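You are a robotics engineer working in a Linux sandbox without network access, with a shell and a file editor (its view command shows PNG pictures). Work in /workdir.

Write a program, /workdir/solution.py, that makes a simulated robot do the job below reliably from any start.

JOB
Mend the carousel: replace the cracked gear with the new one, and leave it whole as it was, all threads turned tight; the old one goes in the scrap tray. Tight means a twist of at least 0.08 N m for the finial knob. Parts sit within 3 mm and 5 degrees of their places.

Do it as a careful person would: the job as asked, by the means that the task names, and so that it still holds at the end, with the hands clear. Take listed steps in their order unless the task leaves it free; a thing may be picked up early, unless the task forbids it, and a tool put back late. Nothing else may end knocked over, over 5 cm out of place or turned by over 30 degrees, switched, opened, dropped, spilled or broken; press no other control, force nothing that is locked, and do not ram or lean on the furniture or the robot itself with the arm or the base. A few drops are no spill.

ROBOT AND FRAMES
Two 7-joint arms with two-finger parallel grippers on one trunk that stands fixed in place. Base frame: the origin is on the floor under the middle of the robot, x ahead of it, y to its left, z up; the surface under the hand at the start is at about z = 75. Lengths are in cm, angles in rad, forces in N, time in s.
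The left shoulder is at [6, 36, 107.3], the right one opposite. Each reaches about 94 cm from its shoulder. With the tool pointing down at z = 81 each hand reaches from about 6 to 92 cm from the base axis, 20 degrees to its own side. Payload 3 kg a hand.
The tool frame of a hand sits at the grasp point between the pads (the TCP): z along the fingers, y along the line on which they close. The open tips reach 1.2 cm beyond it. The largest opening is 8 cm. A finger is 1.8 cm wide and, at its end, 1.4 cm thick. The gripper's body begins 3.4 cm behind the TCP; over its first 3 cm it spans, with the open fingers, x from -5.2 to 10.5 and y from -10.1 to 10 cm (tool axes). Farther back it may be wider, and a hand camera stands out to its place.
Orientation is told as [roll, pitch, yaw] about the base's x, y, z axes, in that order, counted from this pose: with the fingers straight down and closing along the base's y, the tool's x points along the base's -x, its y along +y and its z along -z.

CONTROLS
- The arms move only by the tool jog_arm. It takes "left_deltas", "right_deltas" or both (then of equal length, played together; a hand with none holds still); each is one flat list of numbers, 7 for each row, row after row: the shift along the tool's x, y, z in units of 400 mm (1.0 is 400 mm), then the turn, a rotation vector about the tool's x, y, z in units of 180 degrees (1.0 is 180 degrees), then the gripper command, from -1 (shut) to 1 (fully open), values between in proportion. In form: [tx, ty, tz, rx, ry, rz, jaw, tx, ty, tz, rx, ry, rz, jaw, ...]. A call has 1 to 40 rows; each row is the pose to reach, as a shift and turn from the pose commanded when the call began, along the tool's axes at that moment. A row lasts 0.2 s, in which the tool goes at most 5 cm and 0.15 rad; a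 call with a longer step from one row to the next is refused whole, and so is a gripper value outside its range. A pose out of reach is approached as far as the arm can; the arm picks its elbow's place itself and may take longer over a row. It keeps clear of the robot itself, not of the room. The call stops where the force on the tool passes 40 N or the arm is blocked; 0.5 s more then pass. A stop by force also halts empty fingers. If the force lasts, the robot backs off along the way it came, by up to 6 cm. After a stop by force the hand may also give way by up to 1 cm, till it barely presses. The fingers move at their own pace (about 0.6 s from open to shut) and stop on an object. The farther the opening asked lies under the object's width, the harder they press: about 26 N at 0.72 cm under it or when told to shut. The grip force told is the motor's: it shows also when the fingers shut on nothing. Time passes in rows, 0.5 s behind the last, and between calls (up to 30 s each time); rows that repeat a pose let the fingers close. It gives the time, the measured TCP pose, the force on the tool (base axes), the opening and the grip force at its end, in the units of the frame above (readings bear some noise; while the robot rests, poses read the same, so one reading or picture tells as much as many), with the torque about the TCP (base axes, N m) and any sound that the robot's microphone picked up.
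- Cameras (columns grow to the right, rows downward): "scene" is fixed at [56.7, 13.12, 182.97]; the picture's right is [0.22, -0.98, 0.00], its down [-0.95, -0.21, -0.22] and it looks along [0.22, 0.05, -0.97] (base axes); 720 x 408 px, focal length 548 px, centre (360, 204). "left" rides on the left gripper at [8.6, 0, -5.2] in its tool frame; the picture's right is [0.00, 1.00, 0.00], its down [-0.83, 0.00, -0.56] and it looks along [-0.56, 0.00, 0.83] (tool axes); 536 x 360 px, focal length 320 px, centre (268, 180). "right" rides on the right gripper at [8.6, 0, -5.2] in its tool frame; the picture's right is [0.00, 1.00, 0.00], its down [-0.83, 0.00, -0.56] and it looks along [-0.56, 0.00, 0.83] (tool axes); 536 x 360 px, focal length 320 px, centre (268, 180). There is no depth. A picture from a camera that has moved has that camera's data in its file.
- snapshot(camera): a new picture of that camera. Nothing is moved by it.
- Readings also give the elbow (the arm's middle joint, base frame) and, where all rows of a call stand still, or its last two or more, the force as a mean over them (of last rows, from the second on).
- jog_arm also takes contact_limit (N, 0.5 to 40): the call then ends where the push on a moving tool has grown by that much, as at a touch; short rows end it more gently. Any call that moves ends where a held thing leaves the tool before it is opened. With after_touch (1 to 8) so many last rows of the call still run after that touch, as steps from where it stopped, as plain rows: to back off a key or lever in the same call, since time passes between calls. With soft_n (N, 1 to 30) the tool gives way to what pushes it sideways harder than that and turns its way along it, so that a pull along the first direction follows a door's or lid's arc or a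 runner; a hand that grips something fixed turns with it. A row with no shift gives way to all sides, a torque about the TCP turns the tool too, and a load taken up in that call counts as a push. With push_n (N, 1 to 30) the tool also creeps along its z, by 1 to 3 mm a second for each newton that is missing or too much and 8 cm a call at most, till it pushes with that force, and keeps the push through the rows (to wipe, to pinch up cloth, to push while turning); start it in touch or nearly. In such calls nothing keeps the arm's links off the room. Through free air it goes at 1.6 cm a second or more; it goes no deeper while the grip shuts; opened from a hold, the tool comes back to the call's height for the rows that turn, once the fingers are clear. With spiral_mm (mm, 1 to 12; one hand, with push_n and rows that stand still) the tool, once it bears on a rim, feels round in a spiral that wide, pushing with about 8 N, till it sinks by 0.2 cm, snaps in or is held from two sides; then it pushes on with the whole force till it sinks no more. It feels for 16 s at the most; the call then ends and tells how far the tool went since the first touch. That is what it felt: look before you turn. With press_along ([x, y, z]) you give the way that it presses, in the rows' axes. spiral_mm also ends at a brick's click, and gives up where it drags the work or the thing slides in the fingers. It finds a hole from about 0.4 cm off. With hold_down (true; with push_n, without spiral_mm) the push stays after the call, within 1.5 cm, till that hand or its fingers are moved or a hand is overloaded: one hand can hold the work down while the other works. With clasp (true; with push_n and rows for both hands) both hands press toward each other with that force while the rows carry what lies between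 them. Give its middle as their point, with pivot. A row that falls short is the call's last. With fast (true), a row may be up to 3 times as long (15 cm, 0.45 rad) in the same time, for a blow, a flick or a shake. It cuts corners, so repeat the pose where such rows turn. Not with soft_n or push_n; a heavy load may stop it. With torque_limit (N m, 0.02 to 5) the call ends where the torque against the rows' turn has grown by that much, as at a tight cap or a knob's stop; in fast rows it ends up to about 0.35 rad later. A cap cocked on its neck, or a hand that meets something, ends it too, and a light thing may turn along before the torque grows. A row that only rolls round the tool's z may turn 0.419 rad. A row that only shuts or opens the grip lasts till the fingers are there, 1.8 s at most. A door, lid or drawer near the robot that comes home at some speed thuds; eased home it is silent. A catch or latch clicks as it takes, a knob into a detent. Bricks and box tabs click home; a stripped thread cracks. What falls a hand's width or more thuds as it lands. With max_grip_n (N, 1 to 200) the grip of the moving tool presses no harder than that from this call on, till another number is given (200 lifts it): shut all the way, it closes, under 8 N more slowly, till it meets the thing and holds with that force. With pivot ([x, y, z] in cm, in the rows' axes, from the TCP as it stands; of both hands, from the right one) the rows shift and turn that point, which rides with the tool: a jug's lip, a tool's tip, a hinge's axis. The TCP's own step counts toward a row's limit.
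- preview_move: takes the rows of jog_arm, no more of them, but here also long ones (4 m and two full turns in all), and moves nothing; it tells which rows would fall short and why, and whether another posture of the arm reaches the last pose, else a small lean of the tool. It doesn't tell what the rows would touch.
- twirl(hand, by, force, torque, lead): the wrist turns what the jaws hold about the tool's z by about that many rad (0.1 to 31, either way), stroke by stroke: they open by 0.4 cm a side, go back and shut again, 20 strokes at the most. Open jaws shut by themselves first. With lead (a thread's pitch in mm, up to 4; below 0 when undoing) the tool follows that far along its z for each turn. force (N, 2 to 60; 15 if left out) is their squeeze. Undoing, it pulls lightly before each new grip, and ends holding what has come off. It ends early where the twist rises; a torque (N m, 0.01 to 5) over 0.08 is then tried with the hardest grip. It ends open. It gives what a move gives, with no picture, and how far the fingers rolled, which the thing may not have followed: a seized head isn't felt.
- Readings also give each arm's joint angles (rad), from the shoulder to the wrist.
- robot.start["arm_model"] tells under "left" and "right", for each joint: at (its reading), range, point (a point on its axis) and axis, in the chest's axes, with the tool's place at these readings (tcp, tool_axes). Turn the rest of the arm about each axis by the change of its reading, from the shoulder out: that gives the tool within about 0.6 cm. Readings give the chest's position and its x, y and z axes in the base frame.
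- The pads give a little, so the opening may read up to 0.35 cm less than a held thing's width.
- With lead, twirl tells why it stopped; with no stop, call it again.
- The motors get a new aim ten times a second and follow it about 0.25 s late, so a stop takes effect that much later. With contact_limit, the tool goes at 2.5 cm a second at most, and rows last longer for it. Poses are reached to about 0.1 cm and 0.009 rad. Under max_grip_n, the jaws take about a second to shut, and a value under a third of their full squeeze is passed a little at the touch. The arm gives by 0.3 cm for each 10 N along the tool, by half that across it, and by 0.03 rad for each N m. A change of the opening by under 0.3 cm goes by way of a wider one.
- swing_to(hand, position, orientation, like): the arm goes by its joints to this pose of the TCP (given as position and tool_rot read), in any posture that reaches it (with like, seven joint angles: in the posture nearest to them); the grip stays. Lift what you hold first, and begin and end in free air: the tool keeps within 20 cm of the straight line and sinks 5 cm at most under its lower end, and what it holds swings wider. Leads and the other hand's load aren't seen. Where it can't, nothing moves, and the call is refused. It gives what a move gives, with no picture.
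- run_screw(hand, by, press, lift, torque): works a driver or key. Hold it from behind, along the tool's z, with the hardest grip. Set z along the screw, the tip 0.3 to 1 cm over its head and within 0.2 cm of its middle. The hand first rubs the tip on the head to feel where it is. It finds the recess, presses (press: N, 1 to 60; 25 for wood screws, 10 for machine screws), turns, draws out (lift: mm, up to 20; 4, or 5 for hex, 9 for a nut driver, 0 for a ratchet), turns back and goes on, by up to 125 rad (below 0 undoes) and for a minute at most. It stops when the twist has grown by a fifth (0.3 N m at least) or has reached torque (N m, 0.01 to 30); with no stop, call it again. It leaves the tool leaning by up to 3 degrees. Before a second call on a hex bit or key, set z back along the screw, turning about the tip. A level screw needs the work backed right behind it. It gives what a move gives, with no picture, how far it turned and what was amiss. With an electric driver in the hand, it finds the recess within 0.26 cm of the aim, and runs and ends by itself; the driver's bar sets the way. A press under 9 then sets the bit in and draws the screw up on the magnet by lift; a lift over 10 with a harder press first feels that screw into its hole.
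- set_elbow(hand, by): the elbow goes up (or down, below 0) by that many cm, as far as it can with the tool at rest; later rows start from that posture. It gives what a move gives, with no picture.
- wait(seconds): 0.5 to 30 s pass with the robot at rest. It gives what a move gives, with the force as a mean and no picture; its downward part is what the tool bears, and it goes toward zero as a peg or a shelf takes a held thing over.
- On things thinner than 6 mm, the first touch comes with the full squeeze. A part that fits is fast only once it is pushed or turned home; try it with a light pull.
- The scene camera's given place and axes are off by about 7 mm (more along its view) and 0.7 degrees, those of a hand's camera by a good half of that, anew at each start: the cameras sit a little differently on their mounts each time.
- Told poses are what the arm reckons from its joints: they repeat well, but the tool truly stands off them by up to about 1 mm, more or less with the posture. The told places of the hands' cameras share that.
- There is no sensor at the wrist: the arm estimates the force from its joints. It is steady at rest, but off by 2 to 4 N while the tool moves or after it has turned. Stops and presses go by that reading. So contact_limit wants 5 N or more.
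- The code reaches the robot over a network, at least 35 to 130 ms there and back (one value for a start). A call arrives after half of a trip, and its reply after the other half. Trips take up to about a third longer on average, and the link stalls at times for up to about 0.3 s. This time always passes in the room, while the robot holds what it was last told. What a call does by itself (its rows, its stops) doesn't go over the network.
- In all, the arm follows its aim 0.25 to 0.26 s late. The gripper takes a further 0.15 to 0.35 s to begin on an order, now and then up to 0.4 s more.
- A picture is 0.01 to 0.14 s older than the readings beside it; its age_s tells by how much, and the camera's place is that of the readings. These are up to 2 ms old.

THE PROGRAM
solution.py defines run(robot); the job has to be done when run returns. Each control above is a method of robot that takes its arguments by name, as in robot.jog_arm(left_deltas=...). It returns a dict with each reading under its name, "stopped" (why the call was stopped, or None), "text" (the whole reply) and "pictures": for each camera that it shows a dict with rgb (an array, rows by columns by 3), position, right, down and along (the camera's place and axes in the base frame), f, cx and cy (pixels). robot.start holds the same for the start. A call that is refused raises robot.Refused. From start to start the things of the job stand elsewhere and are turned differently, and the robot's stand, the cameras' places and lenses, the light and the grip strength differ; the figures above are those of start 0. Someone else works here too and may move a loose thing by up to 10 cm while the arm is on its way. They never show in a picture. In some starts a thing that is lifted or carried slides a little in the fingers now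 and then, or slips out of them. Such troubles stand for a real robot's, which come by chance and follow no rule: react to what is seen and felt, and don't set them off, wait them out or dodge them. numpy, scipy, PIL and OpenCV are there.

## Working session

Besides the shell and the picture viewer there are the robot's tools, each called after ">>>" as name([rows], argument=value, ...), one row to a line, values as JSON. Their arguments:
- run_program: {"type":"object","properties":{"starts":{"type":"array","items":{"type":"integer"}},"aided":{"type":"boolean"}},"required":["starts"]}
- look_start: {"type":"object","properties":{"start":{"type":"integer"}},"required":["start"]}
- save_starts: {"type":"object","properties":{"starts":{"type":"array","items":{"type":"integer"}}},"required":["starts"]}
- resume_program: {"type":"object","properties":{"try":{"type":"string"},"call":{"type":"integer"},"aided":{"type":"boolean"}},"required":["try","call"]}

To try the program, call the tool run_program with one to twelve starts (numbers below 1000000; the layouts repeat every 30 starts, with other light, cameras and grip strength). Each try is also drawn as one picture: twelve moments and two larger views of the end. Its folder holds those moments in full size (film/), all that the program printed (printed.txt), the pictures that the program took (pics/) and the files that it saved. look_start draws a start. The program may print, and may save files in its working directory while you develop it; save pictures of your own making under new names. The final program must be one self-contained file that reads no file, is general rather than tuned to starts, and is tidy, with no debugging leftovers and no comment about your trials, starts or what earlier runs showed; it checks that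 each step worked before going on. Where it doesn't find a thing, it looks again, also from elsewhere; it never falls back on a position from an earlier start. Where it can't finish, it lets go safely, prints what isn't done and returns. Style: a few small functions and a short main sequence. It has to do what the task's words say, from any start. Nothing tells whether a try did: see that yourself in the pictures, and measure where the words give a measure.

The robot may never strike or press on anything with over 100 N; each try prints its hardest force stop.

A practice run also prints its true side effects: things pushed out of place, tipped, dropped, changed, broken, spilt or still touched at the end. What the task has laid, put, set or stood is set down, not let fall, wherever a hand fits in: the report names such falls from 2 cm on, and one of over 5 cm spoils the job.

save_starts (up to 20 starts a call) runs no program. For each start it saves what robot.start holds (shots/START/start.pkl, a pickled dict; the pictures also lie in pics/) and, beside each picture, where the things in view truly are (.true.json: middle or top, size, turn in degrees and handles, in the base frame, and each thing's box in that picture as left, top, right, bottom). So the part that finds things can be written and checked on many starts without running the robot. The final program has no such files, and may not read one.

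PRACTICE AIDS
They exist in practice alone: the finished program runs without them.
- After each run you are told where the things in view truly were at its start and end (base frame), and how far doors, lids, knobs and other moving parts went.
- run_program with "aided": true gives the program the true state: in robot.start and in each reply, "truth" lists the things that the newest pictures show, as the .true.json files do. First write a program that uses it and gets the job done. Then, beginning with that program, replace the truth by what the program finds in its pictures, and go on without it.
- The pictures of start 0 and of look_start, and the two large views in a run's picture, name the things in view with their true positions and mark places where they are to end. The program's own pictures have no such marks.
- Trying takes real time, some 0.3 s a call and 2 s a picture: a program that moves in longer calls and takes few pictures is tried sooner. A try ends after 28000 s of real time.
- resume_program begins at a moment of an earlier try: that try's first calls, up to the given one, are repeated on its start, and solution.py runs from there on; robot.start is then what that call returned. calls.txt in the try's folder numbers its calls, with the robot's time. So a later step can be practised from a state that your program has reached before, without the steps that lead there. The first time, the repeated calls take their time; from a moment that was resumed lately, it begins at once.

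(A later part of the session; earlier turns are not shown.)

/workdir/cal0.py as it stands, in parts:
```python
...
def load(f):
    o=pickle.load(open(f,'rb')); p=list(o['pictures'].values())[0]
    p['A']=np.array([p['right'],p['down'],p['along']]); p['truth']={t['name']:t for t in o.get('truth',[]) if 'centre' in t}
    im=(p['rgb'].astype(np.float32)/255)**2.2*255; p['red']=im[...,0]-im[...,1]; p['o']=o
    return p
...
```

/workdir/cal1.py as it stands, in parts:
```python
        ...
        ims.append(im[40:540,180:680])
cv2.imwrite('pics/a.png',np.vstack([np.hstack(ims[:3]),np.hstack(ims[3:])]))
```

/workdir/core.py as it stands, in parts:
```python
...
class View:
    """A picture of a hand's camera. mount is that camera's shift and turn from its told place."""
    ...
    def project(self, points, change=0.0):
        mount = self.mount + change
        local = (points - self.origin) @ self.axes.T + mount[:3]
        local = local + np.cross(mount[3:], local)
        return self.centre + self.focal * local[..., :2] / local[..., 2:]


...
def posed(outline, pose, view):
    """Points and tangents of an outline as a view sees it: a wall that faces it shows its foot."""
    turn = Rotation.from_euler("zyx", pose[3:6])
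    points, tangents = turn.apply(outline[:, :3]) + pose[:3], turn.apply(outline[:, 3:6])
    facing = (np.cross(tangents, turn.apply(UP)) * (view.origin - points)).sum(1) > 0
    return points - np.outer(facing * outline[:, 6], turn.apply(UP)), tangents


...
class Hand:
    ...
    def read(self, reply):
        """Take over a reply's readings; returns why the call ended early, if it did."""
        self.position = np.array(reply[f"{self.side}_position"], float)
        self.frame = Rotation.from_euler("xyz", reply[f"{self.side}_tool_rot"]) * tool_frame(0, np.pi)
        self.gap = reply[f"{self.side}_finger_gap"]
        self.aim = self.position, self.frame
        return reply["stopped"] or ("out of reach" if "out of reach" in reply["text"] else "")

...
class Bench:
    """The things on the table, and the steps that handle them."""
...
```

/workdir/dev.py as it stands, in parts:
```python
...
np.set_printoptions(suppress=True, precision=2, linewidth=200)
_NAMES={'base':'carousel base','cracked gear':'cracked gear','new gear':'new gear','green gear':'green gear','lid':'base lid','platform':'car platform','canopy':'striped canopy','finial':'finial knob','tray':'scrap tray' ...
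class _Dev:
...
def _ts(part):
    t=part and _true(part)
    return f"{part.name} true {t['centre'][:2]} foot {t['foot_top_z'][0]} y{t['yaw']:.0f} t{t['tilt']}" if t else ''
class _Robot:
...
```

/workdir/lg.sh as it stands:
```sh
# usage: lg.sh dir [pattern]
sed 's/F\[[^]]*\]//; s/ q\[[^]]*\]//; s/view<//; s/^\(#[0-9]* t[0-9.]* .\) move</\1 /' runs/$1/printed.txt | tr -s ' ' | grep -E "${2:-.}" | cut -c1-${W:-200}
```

```bash
cd /workdir; sh lg.sh 023_start0 'fit |STOP|reach|carousel|twirl|leant' | cut -c1-170; echo; sh lg.sh 023_start0 | sed -n '/^#160/,/^#178/p'
```

```text
 fit canopy [75.58 21.33 84.42] d [0.08 0.03 0.02] ang [2.8 0. 0. ] share 0.93 err [0.08 0.03] mount [ 0.01 0.06 -0.01] [ 0.11 0.38 -0.74]
 fit finial [75.53 21.34 88.72] d [0.03 0.04 0. ] ang [-1.3 0. 0. ] share 0.54 err [0.03 0.04]
 fit finial [75.48 21.26 88.72] d [-0.06 -0.08 0. ] ang [-1.3 0. 0. ] share 0.46 err [-0.02 -0.04]
#55 t143.7 l twirl<unscrew p[75.72 21.27 91.16] gap 2.32 g26.3 STOP it has come off its thread and is still held ['fingers rolled: -8.552', 'strokes: 5']
 fit finial [78.61 36.04 94.36] d [0.12 0.04 0.2 ] ang [60.3 0. 0. ] share 0.69 err [0.21 0.04]
#62 t160.5 l press<set_down<unscrew p[78.53 35.97 76.32] gap 2.32 g25.4 STOP stopped in row 17 (left hand): the force on the tool changed by as much as was asked; the com
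 fit canopy [75.78 21.34 84.42] d [0.08 0.14 0. ] ang [16.5 0. 0. ] share 1.00 err [0.08 0.14]
 fit canopy [75.83 21.26 84.42] d [ 0.05 -0.08 0. ] ang [16.5 0. 0. ] share 0.64 err [0.13 0.06]
 fit canopy [86.95 10.16 91.27] d [-0.03 0.07 0.01] ang [-1. 0. 0.] share 0.62 err [0.15 0.06]
#77 t185.7 l press<set_down<take_off p[86.84 9.9 79.31] gap 2.32 g26.4 STOP stopped in row 17 (left hand): the force on the tool changed by as much as was asked; the comm
 fit platform [75.88 21.41 79.72] d [0.08 0.21 0. ] ang [-0.1 0. 0. ] share 1.00 err [0.08 0.21]
 fit platform [75.93 21.26 79.72] d [ 0.05 -0.16 0. ] ang [-0.2 0. 0. ] share 0.57 err [0.13 0.06]
 fit platform [90.01 26.55 91.1 ] d [ 0.03 -0.04 -0. ] ang [-6.3 0. 0. ] share 0.59 err [0.11 0.05]
#92 t209.9 l press<set_down<take_off p[89.82 26.51 79.44] gap 2.35 g25.8 STOP stopped in row 17 (left hand): the force on the tool changed by as much as was asked; the co
 fit lid [75.91 21.18 77.62] d [ 0.11 -0.02 0. ] ang [0.2 0. 0. ] share 1.00 err [ 0.11 -0.02]
 fit lid [75.97 21.19 77.62] d [0.06 0.01 0. ] ang [-0.2 0. 0. ] share 0.56 err [ 0.17 -0.01]
 fit lid [70.5 6.01 92.95] d [-0.08 -0.05 -0.15] ang [-13.7 0. 0. ] share 0.54 err [0.1 0.01]
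#107 t235.9 l press<set_down<take_off p[70.4 6.01 77.49] gap 2.72 g25.7 STOP stopped in row 17 (left hand): the force on the tool changed by as much as was asked; the com
 fit green gear [75.99 21.18 77.17] d [ 0.19 -0.02 0. ] ang [-0. 0. 0.] share 0.55 err [ 0.19 -0.02]
 fit green gear [75.85 21.11 77.17] d [-0.15 -0.07 0. ] ang [-0. 0. 0.] share 0.31 err [ 0.05 -0.09]
 fit green gear [84.42 39.01 93.59] d [0.38 0.02 0.63] ang [2.2 0. 0. ] share 0.38 err [0.32 0.01]
#122 t261.7 l press<set_down<take_off p[83.46 38.95 77.66] gap 1.68 g25.9 STOP stopped in row 12 (left hand): the force on the tool changed by as much as was asked; the c
 fit base [76.08 21.07 75.02] d [0.08 0.07 0. ] ang [0.1 0. 0. ] share 1.00 err [0.08 0.07]
 fit cracked gear [76.12 18.59 76.02] d [0.02 0.19 0. ] ang [-72.4 0. 0. ] share 0.60 err [0.02 0.19]
 fit cracked gear [76.15 18.59 76.02] d [0.05 0.19 0. ] ang [-139.7 0. 0. ] share 0.58 err [0.05 0.19]
 fit cracked gear [76.12 18.51 76.02] d [-0.03 -0.08 0. ] ang [-134.7 0. 0. ] share 0.46 err [-0.08 0.11]
 fit cracked gear [81.25 -5.79 92.54] d [-0.42 0.19 -0.88] ang [-211.1 0. 0. ] share 0.38 err [-0.25 0.21]
 fit cracked gear [82.02 -6.09 75.42] d [0.02 0.01 0. ] ang [-250. 0. 0.] share 0.65 err [0.02 0.01]
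 fit new gear [70.87 35.26 75.02] d [0.07 0.16 0. ] ang [0. 0. 0.] share 0.50 err [0.07 0.16]
 fit base [76.01 21.17 75.02] d [0.11 0.07 0. ] ang [0.1 0. 0. ] share 1.00 err [0.11 0.07]
 fit new gear [70.94 35.24 75.02] d [0.14 0.14 0. ] ang [-0.1 0. 0. ] share 0.54 err [0.14 0.14]
 fit new gear [70.83 35.11 75.02] d [-0.1 -0.13 0. ] ang [-0.1 0. 0. ] share 0.38 err [0.03 0.01]
 fit new gear [76.47 19.1 94.53] d [0.46 0.39 0.99] ang [52. 0. 0.] share 0.20 err [0.57 0.4 ]
#164 t328.5 l put_on<swap_gears p[75.53 18.26 79.89] gap 1.26 g26.3 STOP stopped in row 8 (left hand): the force on the tool passed its limit at 40 N (the readings are fr
#170 t335.6 l press<put_on<swap_gears p[75.61 18.19 79.88] gap 1.23 g26.1 STOP stopped in row 5 (left hand): the force on the tool changed by as much as was asked; the co
#171 t343.2 l put_on<swap_gears p[75.97 18.38 78.02] gap 1.23 g26.4 STOP stopped in row 4 (left hand): it sank and bears again, or is held from two sides; the commanded p
#172 t344.4 l press<put_on<swap_gears p[75.97 18.39 78.01] gap 1.23 g26.3 STOP stopped in row 3 (left hand): the force on the tool changed by as much as was asked; the co
#173 t345.8 l press<put_on<swap_gears p[75.95 18.37 78.02] gap 1.23 g26.0 STOP stopped in row 3 (left hand): the force on the tool changed by as much as was asked; the co
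#174 t347.0 l press<put_on<swap_gears p[75.97 18.37 78.02] gap 1.23 g25.1 STOP stopped in row 3 (left hand): the force on the tool changed by as much as was asked; the co
#175 t348.3 l press<put_on<swap_gears p[75.96 18.36 78.02] gap 1.23 g26.2 STOP stopped in row 3 (left hand): the force on the tool changed by as much as was asked; the co
#176 t349.6 l press<put_on<swap_gears p[75.95 18.36 78.02] gap 1.23 g25.9 STOP stopped in row 3 (left hand): the force on the tool changed by as much as was asked; the co
#177 t351.2 l press<put_on<swap_gears p[75.95 18.36 78.01] gap 1.23 g25.7 STOP stopped in row 5 (left hand): the force on the tool changed by as much as was asked; the co
The carousel is not mended: the new gear does not go home.

#160 t320.1 l jaws<grasp<put_on<swap_gears p[70.74 35.13 77.03] gap 1.23 g26.7 
#161 t323.5 l level<carry<put_on p[70.69 35.19 95.44] gap 1.23 g25.7 
#162 t325.9 l travel<carry<put_on p[75.92 18.65 95.54] gap 1.23 g25.5 
#163 snap carry<put_on<swap_gears new gear true [75.9, 18.7] foot 93.5 y-121 t0 | base true [75.9, 21.1] foot 75.0 y-42 t0
 fit new gear [76.47 19.1 94.53] d [0.46 0.39 0.99] ang [52. 0. 0.] share 0.20 err [0.57 0.4 ]
#164 t328.5 l put_on<swap_gears p[75.53 18.26 79.89] gap 1.26 g26.3 STOP stopped in row 8 (left hand): the force on the tool passed its limit at 40 N (the readings are from after the stop); the comman
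#165 t330.3 l settle<put_on<swap_gears p[75.63 18.2 79.88] gap 1.26 g25.9 
#166 t331.5 l settle<put_on<swap_gears p[75.63 18.2 79.88] gap 1.26 g25.8 
#167 t332.7 l settle<put_on<swap_gears p[75.63 18.2 79.87] gap 1.26 g25.9 
#168 t333.9 l settle<put_on<swap_gears p[75.65 18.18 79.87] gap 1.23 g25.9 
#169 snap put_on<swap_gears new gear true [75.6, 18.2] foot 77.8 y-122 t1 | base true [75.9, 21.1] foot 75.0 y-42 t0
#170 t335.6 l press<put_on<swap_gears p[75.61 18.19 79.88] gap 1.23 g26.1 STOP stopped in row 5 (left hand): the force on the tool changed by as much as was asked; the commanded pose now lies on the r
#171 t343.2 l put_on<swap_gears p[75.97 18.38 78.02] gap 1.23 g26.4 STOP stopped in row 4 (left hand): it sank and bears again, or is held from two sides; the commanded pose is now the measured one ['
#172 t344.4 l press<put_on<swap_gears p[75.97 18.39 78.01] gap 1.23 g26.3 STOP stopped in row 3 (left hand): the force on the tool changed by as much as was asked; the commanded pose now lies on the r
#173 t345.8 l press<put_on<swap_gears p[75.95 18.37 78.02] gap 1.23 g26.0 STOP stopped in row 3 (left hand): the force on the tool changed by as much as was asked; the commanded pose now lies on the r
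#174 t347.0 l press<put_on<swap_gears p[75.97 18.37 78.02] gap 1.23 g25.1 STOP stopped in row 3 (left hand): the force on the tool changed by as much as was asked; the commanded pose now lies on the r
#175 t348.3 l press<put_on<swap_gears p[75.96 18.36 78.02] gap 1.23 g26.2 STOP stopped in row 3 (left hand): the force on the tool changed by as much as was asked; the commanded pose now lies on the r
#176 t349.6 l press<put_on<swap_gears p[75.95 18.36 78.02] gap 1.23 g25.9 STOP stopped in row 3 (left hand): the force on the tool changed by as much as was asked; the commanded pose now lies on the r
#177 t351.2 l press<put_on<swap_gears p[75.95 18.36 78.01] gap 1.23 g25.7 STOP stopped in row 5 (left hand): the force on the tool changed by as much as was asked; the commanded pose now lies on the r
The carousel is not mended: the new gear does not go home.
#178 t353.4 l level<look p[75.97 18.31 93.46] gap 1.23 g25.9 
```

```bash
cd /workdir; sh lg.sh 023_start19 | sed -n '/^#28/,/^#36/p;/^#54/,/^#80/p' | cut -c1-170; sh lg.sh 023_start19 carousel; sh lg.sh 023_start27 | tail -20 | head -11
```

```text
#28 t47.8 l travel<grasp<unscrew p[79.4 7.8 93.52] gap 3.86 g0.1 
#29 t49.0 l grasp<unscrew p[79.39 7.84 93.39] gap 3.86 g0.1 
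#30 snap grasp<unscrew finial true [79.5, 7.9] foot 88.7 y-109 t0 | base true [79.5, 7.9] foot 75.0 y-109 t0
 fit finial [79.46 7.97 88.69] d [0.09 0.09 0. ] ang [0.4 0. 0. ] share 0.44 err [-0.04 0.07]
#31 t51.9 l grasp<unscrew p[79.52 7.98 90.05] gap 3.86 g0.1 
#32 t53.2 l jaws<grasp<unscrew p[79.52 7.98 90.06] gap 2.35 g27.2 
#33 t54.3 l jaws<turn_finial<unscrew p[79.52 7.98 90.06] gap 2.35 g26.9 
#34 t57.7 l roll<turn_finial<unscrew p[79.48 8.05 90.17] gap 2.35 g27.4 
#35 t59.1 l jaws<turn_finial<unscrew p[79.53 7.98 90.17] gap 3.43 g0.0 
#36 t62.5 l roll<turn_finial<unscrew p[79.52 8.02 90.19] gap 3.43 g0.2 
#54 t106.4 l roll<turn_finial<unscrew p[79.52 7.89 90.6 ] gap 2.33 g26.6 
#55 t107.8 l jaws<turn_finial<unscrew p[79.54 7.97 90.58] gap 3.43 g0.1 
#56 t111.2 l roll<turn_finial<unscrew p[79.51 8.05 90.55] gap 3.43 g0.0 
#57 t121.8 l twirl<unscrew p[79.78 8.09 91.14] gap 2.35 g13.5 STOP it has come off its thread and is still held ['fingers rolled: -5.236', 'strokes: 2']
#58 t123.2 l level<carry<set_down p[79.79 8.09 95.54] gap 2.31 g26.3 
#59 t127.8 l travel<carry<set_down p[75.07 13.97 95.57] gap 2.31 g26.0 
#60 t132.2 l travel<carry<set_down p[70.46 19.98 95.52] gap 2.31 g26.5 
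#61 snap carry<set_down<unscrew finial true [70.7, 19.9] foot 94.2 y-100 t0 | base true [79.7, 7.8] foot 75.0 y-81 t0
 fit finial [70.62 19.92 94.19] d [ 0.21 -0.02 0.04] ang [26.3 0. 0. ] share 0.68 err [-0.08 0.02]
#62 t134.8 l set_down<unscrew p[70.55 20.02 77.57] gap 2.31 g26.2 
#63 snap set_down<unscrew finial true [70.7, 20.0] foot 76.2 y-100 t0 | base true [79.7, 7.8] foot 75.0 y-81 t0
#64 t139.1 l press<set_down<unscrew p[70.51 20.1 76.33] gap 2.31 g25.9 STOP stopped in row 17 (left hand): the force on the tool changed by as much as was asked; the comm
#65 t140.5 l jaws<release<set_down<unscrew p[70.51 20.1 76.33] gap 3.52 g0.0 
#66 t142.7 l level<look<locate p[70.58 20.11 93.43] gap 3.52 g0.0 
#67 t145.4 l travel<look<locate p[75.51 8.71 93.46] gap 8.01 g0.1 
#68 snap look<locate<grasp canopy true [79.7, 7.8] foot 84.4 y-81 t0 | base true [79.7, 7.8] foot 75.0 y-81 t0
 fit canopy [79.66 7.85 84.39] d [-0.04 0.05 0. ] ang [3.6 0. 0. ] share 0.20 err [-0.04 0.05]
#69 t146.7 l travel<look<locate p[75.71 8.53 93.5 ] gap 8.01 g0.1 
#70 snap look<locate<grasp canopy true [79.7, 7.8] foot 84.4 y-81 t0 | base true [79.7, 7.8] foot 75.0 y-81 t0
 fit canopy [79.7 7.83 84.39] d [0. 0.03 0. ] ang [3.6 0. 0. ] share 0.30 err [0. 0.03]
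#71 t147.9 l travel<look<locate p[75.71 8.53 93.49] gap 8.01 g0.0 
#72 snap look<locate<grasp canopy true [79.7, 7.8] foot 84.4 y-81 t0 | base true [79.7, 7.8] foot 75.0 y-81 t0
 fit canopy [79.68 7.82 84.39] d [-0.02 0.02 0. ] ang [3.8 0. 0. ] share 0.33 err [-0.02 0.02]
#73 t149.7 l travel<grasp<take_off p[79.44 7.77 93.59] gap 3.83 g0.1 
#74 t150.7 l grasp<take_off p[79.56 7.83 92.05] gap 3.83 g0.1 
#75 snap grasp<take_off canopy true [79.7, 7.8] foot 84.4 y-81 t0 | base true [79.7, 7.8] foot 75.0 y-81 t0
 fit canopy [79.64 7.88 84.39] d [-0.05 0.06 0. ] ang [7.8 0. 0. ] share 0.17 err [-0.06 0.08]
#76 t152.1 l level<look<locate p[79.53 7.84 93.49] gap 3.83 g0.0 
#77 t153.8 l travel<look<locate p[75.66 8.65 93.51] gap 8.01 g0.0 
#78 snap look<locate<grasp canopy true [79.7, 7.8] foot 84.4 y-81 t0 | base true [79.7, 7.8] foot 75.0 y-81 t0
 fit canopy [79.74 7.83 84.39] d [0.04 0.03 0. ] ang [7.8 0. 0. ] share 0.14 err [0.04 0.03]
#79 t155.0 l travel<look<locate p[75.79 8.54 93.52] gap 8.01 g0.1 
#80 snap look<locate<grasp canopy true [79.7, 7.8] foot 84.4 y-81 t0 | base true [79.7, 7.8] foot 75.0 y-81 t0
The carousel is not mended: the canopy cannot be grasped.
 fit new gear [85.6 18. 74.99] d [-0.1 -0.2 0. ] ang [12.9 0. 0. ] share 0.51 err [-0.1 -0.2]
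#193 t332.1 l travel<grasp<put_on p[85.48 18.1 93.48] gap 2.74 g0.0 ['hardest press of base, trunk or arm so far: 47 N']
#194 t334.1 l grasp<put_on<swap_gears p[85.52 18.06 80.38] gap 2.74 g0.0 ['hardest press of base, trunk or arm so far: 47 N']
#195 snap grasp<put_on<swap_gears new gear true [85.7, 18.2] foot 75.0 y-50 t0 | base true [67.7, 26.3] foot 75.0 y-36 t0
 fit new gear [85.69 18.05 74.99] d [0.09 0.05 0. ] ang [2.3 0. 0. ] share 0.43 err [-0.01 -0.15]
#196 t336.9 l grasp<put_on<swap_gears p[86.06 17.44 81.34] gap 2.74 g0.0 STOP stopped in row 7 (left hand): the arm was blocked (forearm on something outside); the commanded pose is now the measured o
#197 t338.2 l jaws<grasp<put_on<swap_gears p[86.06 17.44 81.35] gap 0.0 g20.8 ['hardest press of base, trunk or arm so far: 47 N']
#198 t339.6 l jaws<grasp<put_on<swap_gears p[86.06 17.44 81.34] gap 2.7 g0.1 ['hardest press of base, trunk or arm so far: 47 N']
The carousel is not mended: the new gear cannot be grasped.
#199 t341.5 l level<look p[86.01 17.44 93.49] gap 2.7 g0.0 ['hardest press of base, trunk or arm so far: 47 N']
#200 t344.9 l travel<look p[ 68.03 37.97 108. ] gap 7.96 g0.0 ['hardest press of base, trunk or arm so far: 47 N']
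```

```bash
cd /workdir; grep -h -o "STOP stopped in row 17.*" runs/023_start0/printed.txt | head -1; grep -rh -o "commanded pose now lies[^']*" runs/00[3-9]*/printed.txt runs/01*/printed.txt | sort | uniq -c | sort -rn | head -3
cat > dv.py <<'E'
"""dev helpers: load logged views"""
import pickle, glob, os, re, sys, numpy as np, cv2, importlib
import core
from core import *
np.set_printoptions(suppress=True, precision=2, linewidth=200)
NAMES={'base':'carousel base','cracked gear':'cracked gear','new gear':'new gear','green gear':'green drive gear','lid':'base lid','platform':'car platform','canopy':'striped canopy','finial':'finial knob','tray':'scrap tray'}
class R:
    start=pickle.load(open('/workdir/shots/0/start.pkl','rb'))
def bench(): return core.Bench(R)
def parts(): return {p.name:p for p in bench().things}
def meta(f):
    o=pickle.load(open(f,'rb')); o['f']=f; o['n']=int(re.search(r'v(\d+)\.pkl',f)[1]); o['dir']=os.path.dirname(f); o['tag']=o['dir'].replace('runs/','').replace('_start','_')+'#%d'%o['n']; return o
def rgb(o):
    return cv2.imread(f"{o['dir']}/pics/{o['n']:03d}_{o['side']}.png")[...,::-1].copy()
def metas(pat): return [meta(f) for f in sorted(glob.glob(f'runs/{pat}/v[0-9][0-9][0-9].pkl'))]
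def view(o):
    h=bench().left; h.mount=o['mount'].copy(); h.position=o['pos']; h.frame=Rotation.from_quat(o['quat']); h.gap=o['gap']
    try: return core.View(dict(o['pic'],rgb=rgb(o)),h)
    except AttributeError: return core.View(dict(o['pic'],rgb=rgb(o)),h.mount)
def true(o,name):
    t=o['truth'].get(NAMES[name]); return None if t is None else np.r_[t['centre'][:2],t['foot_top_z'][0]]
def sheet(ims,cols,out='pics/a.png'):
    ims=list(ims)
    while len(ims)%cols: ims.append(ims[0]*0)
    cv2.imwrite(out,np.vstack([np.hstack(ims[i:i+cols]) for i in range(0,len(ims),cols)])[...,::-1])
def crop(o,c,w,size=300,pts=(),label=None,img=None):
    s=size/w; M=np.array([[-s,0,size/2+s*c[0]],[0,-s,size/2+s*c[1]]])
    im=cv2.warpAffine(rgb(o) if img is None else img,M,(size,size),flags=cv2.INTER_CUBIC)
    for P,col in pts:
        for p in P:
            if np.isfinite(p).all(): cv2.circle(im,tuple(int(round(x)) for x in M@[p[0],p[1],1]),1,col,-1)
    cv2.putText(im,label or o['tag'],(3,12),0,.4,(255,255,0),1); return im
def whole(o,sc=.5,img=None,label=None):
    im=cv2.resize((rgb(o) if img is None else img)[::-1,::-1],None,fx=sc,fy=sc,interpolation=cv2.INTER_AREA); cv2.putText(im,label or o['tag'],(3,12),0,.4,(255,255,0),1); return im
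E
sed -i 's/    try: return core.View(dict(o\[.pic.\],rgb=rgb(o)),h)/    try: h.mount.any(); return core.View(dict(o["pic"],rgb=rgb(o)),h.mount)/' dv.py
python - <<'E'
from dv import *
P=parts(); ims=[]
for name in ('green gear','cracked gear','new gear','finial'):
    k=0
    for o in metas('023_start0'):
        if o['part']==name and k<5 and not (name=='cracked gear' and o['n']<131):
            v=view(o); t=true(o,name)+[.08,.04,.02]; c=v.project(t+[0,0,1]); d=np.linalg.norm(t+[0,0,1]-v.origin)
            ims.append(crop(o,c,5.5*320/d,pts=[(v.project(posed(P[name].outline,np.r_[t,0,0,0],v)[0])[::2],(255,0,0))])); k+=1
    while len(ims)%5: ims.append(ims[0]*0)
sheet(ims,5)
E
```

```text
STOP stopped in row 17 (left hand): the force on the tool changed by as much as was asked; the commanded pose now lies on the row's line, as far along as t 
      8 commanded pose now lies on the row[ WARN:0@0.559] global loadsave.cpp:275 findDecoder imread_('runs/023_start0/pics/111_left.png'): can't open/read file: check file path/integrity
Traceback (most recent call last):
  File "<stdin>", line 7, in <module>
  File "/workdir/dv.py", line 18, in view
    try: h.mount.any(); return core.View(dict(o["pic"],rgb=rgb(o)),h.mount)
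                                                           ~~~^^^
  File "/workdir/dv.py", line 14, in rgb
    return cv2.imread(f"{o['dir']}/pics/{o['n']:03d}_{o['side']}.png")[...,::-1].copy()
           ~~~~~~~~~~~~~~~~~~~~~~~~~~~~~~~~~~~~~~~~~~~~~~~~~~~~~~~~~~~^^^^^^^^^^
TypeError: 'NoneType' object is not subscriptable
```

View /workdir/pics/a.png

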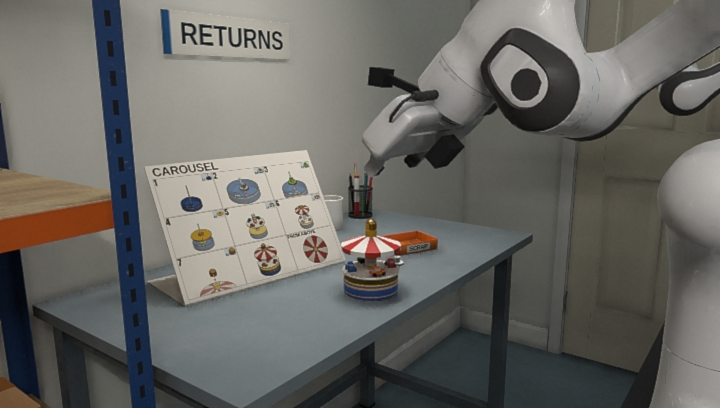

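```bash
cd /workdir; ls runs/023_start0/pics | grep png | tr '\n' ' '; echo; ls runs/023_start0 | tr '\n' ' '; du -sh runs; df -h . | tail -1
```

```text
000_left.png 000_right.png 000_scene.png 005_left.png 008_left.png 010_left.png 012_left.png 015_left.png 017_left.png 019_left.png 022_left.png 024_left.png 027_left.png 031_left.png 035_left.png 077_left.png 079_left.png 085_left.png 089_left.png 094_left.png 097_left.png 103_left.png 106_left.png 112_left.png 114_left.png 120_left.png 123_left.png 129_left.png 131_left.png 137_left.png 140_left.png 146_left.png 148_left.png 153_left.png 156_left.png 158_left.png 160_left.png 162_left.png 165_left.png 171_left.png 173_left.png 178_left.png 181_left.png 183_left.png 185_left.png 188_left.png 194_left.png 200_left.png 212_left.png 214_left.png 216_left.png 219_left.png 
calls.txt film film.png pics printed.txt solution.py v004.pkl v006.pkl v008.pkl v010.pkl v012.pkl v014.pkl v016.pkl v018.pkl v020.pkl v022.pkl v025.pkl v028.pkl v059.pkl v061.pkl v066.pkl v069.pkl v074.pkl v076.pkl v081.pkl v084.pkl v089.pkl v091.pkl v096.pkl v099.pkl v104.pkl v106.pkl v111.pkl v114.pkl v119.pkl v121.pkl v126.pkl v128.pkl v130.pkl v132.pkl v134.pkl v137.pkl v142.pkl v144.pkl v149.pkl v151.pkl v153.pkl v155.pkl v158.pkl v163.pkl v169.pkl v180.pkl v182.pkl v184.pkl v186.pkl 380M	runs
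/dev/vda        252G  1.9G   80G   3% /
```

```bash
cd /workdir; python - <<'E'
s=open('dv.py').read()
s=s.replace('''    return cv2.imread(f"{o['dir']}/pics/{o['n']:03d}_{o['side']}.png")[...,::-1].copy()''','''    k=sorted(glob.glob(o['dir']+'/v[0-9][0-9][0-9].pkl')).index(o['f'])
    fs=sorted((f for f in glob.glob(o['dir']+'/pics/*.png') if '/000_' not in f),key=lambda f:int(os.path.basename(f).split('_')[0]))
    return cv2.imread(fs[k])[...,::-1].copy()''')
open('dv.py','w').write(s)
E
cat > t1.py <<'E'
from dv import *
P=parts(); ims=[]
for name in ('green gear','cracked gear','new gear','finial'):
    k=0
    for o in metas('023_start0'):
        if o['part']==name and k<5 and not (name=='cracked gear' and o['n']<133):
            v=view(o); t=true(o,name)+[.08,.04,.02]; c=v.project(t+[0,0,1]); d=np.linalg.norm(t+[0,0,1]-v.origin)
            ims.append(crop(o,c,5.5*320/d,pts=[(v.project(posed(P[name].outline,np.r_[t,0,0,0],v)[0])[::2],(255,0,0))])); k+=1
    while len(ims)%5: ims.append(ims[0]*0)
sheet(ims,5)
E
python t1.py
```

```text
(no output)
```

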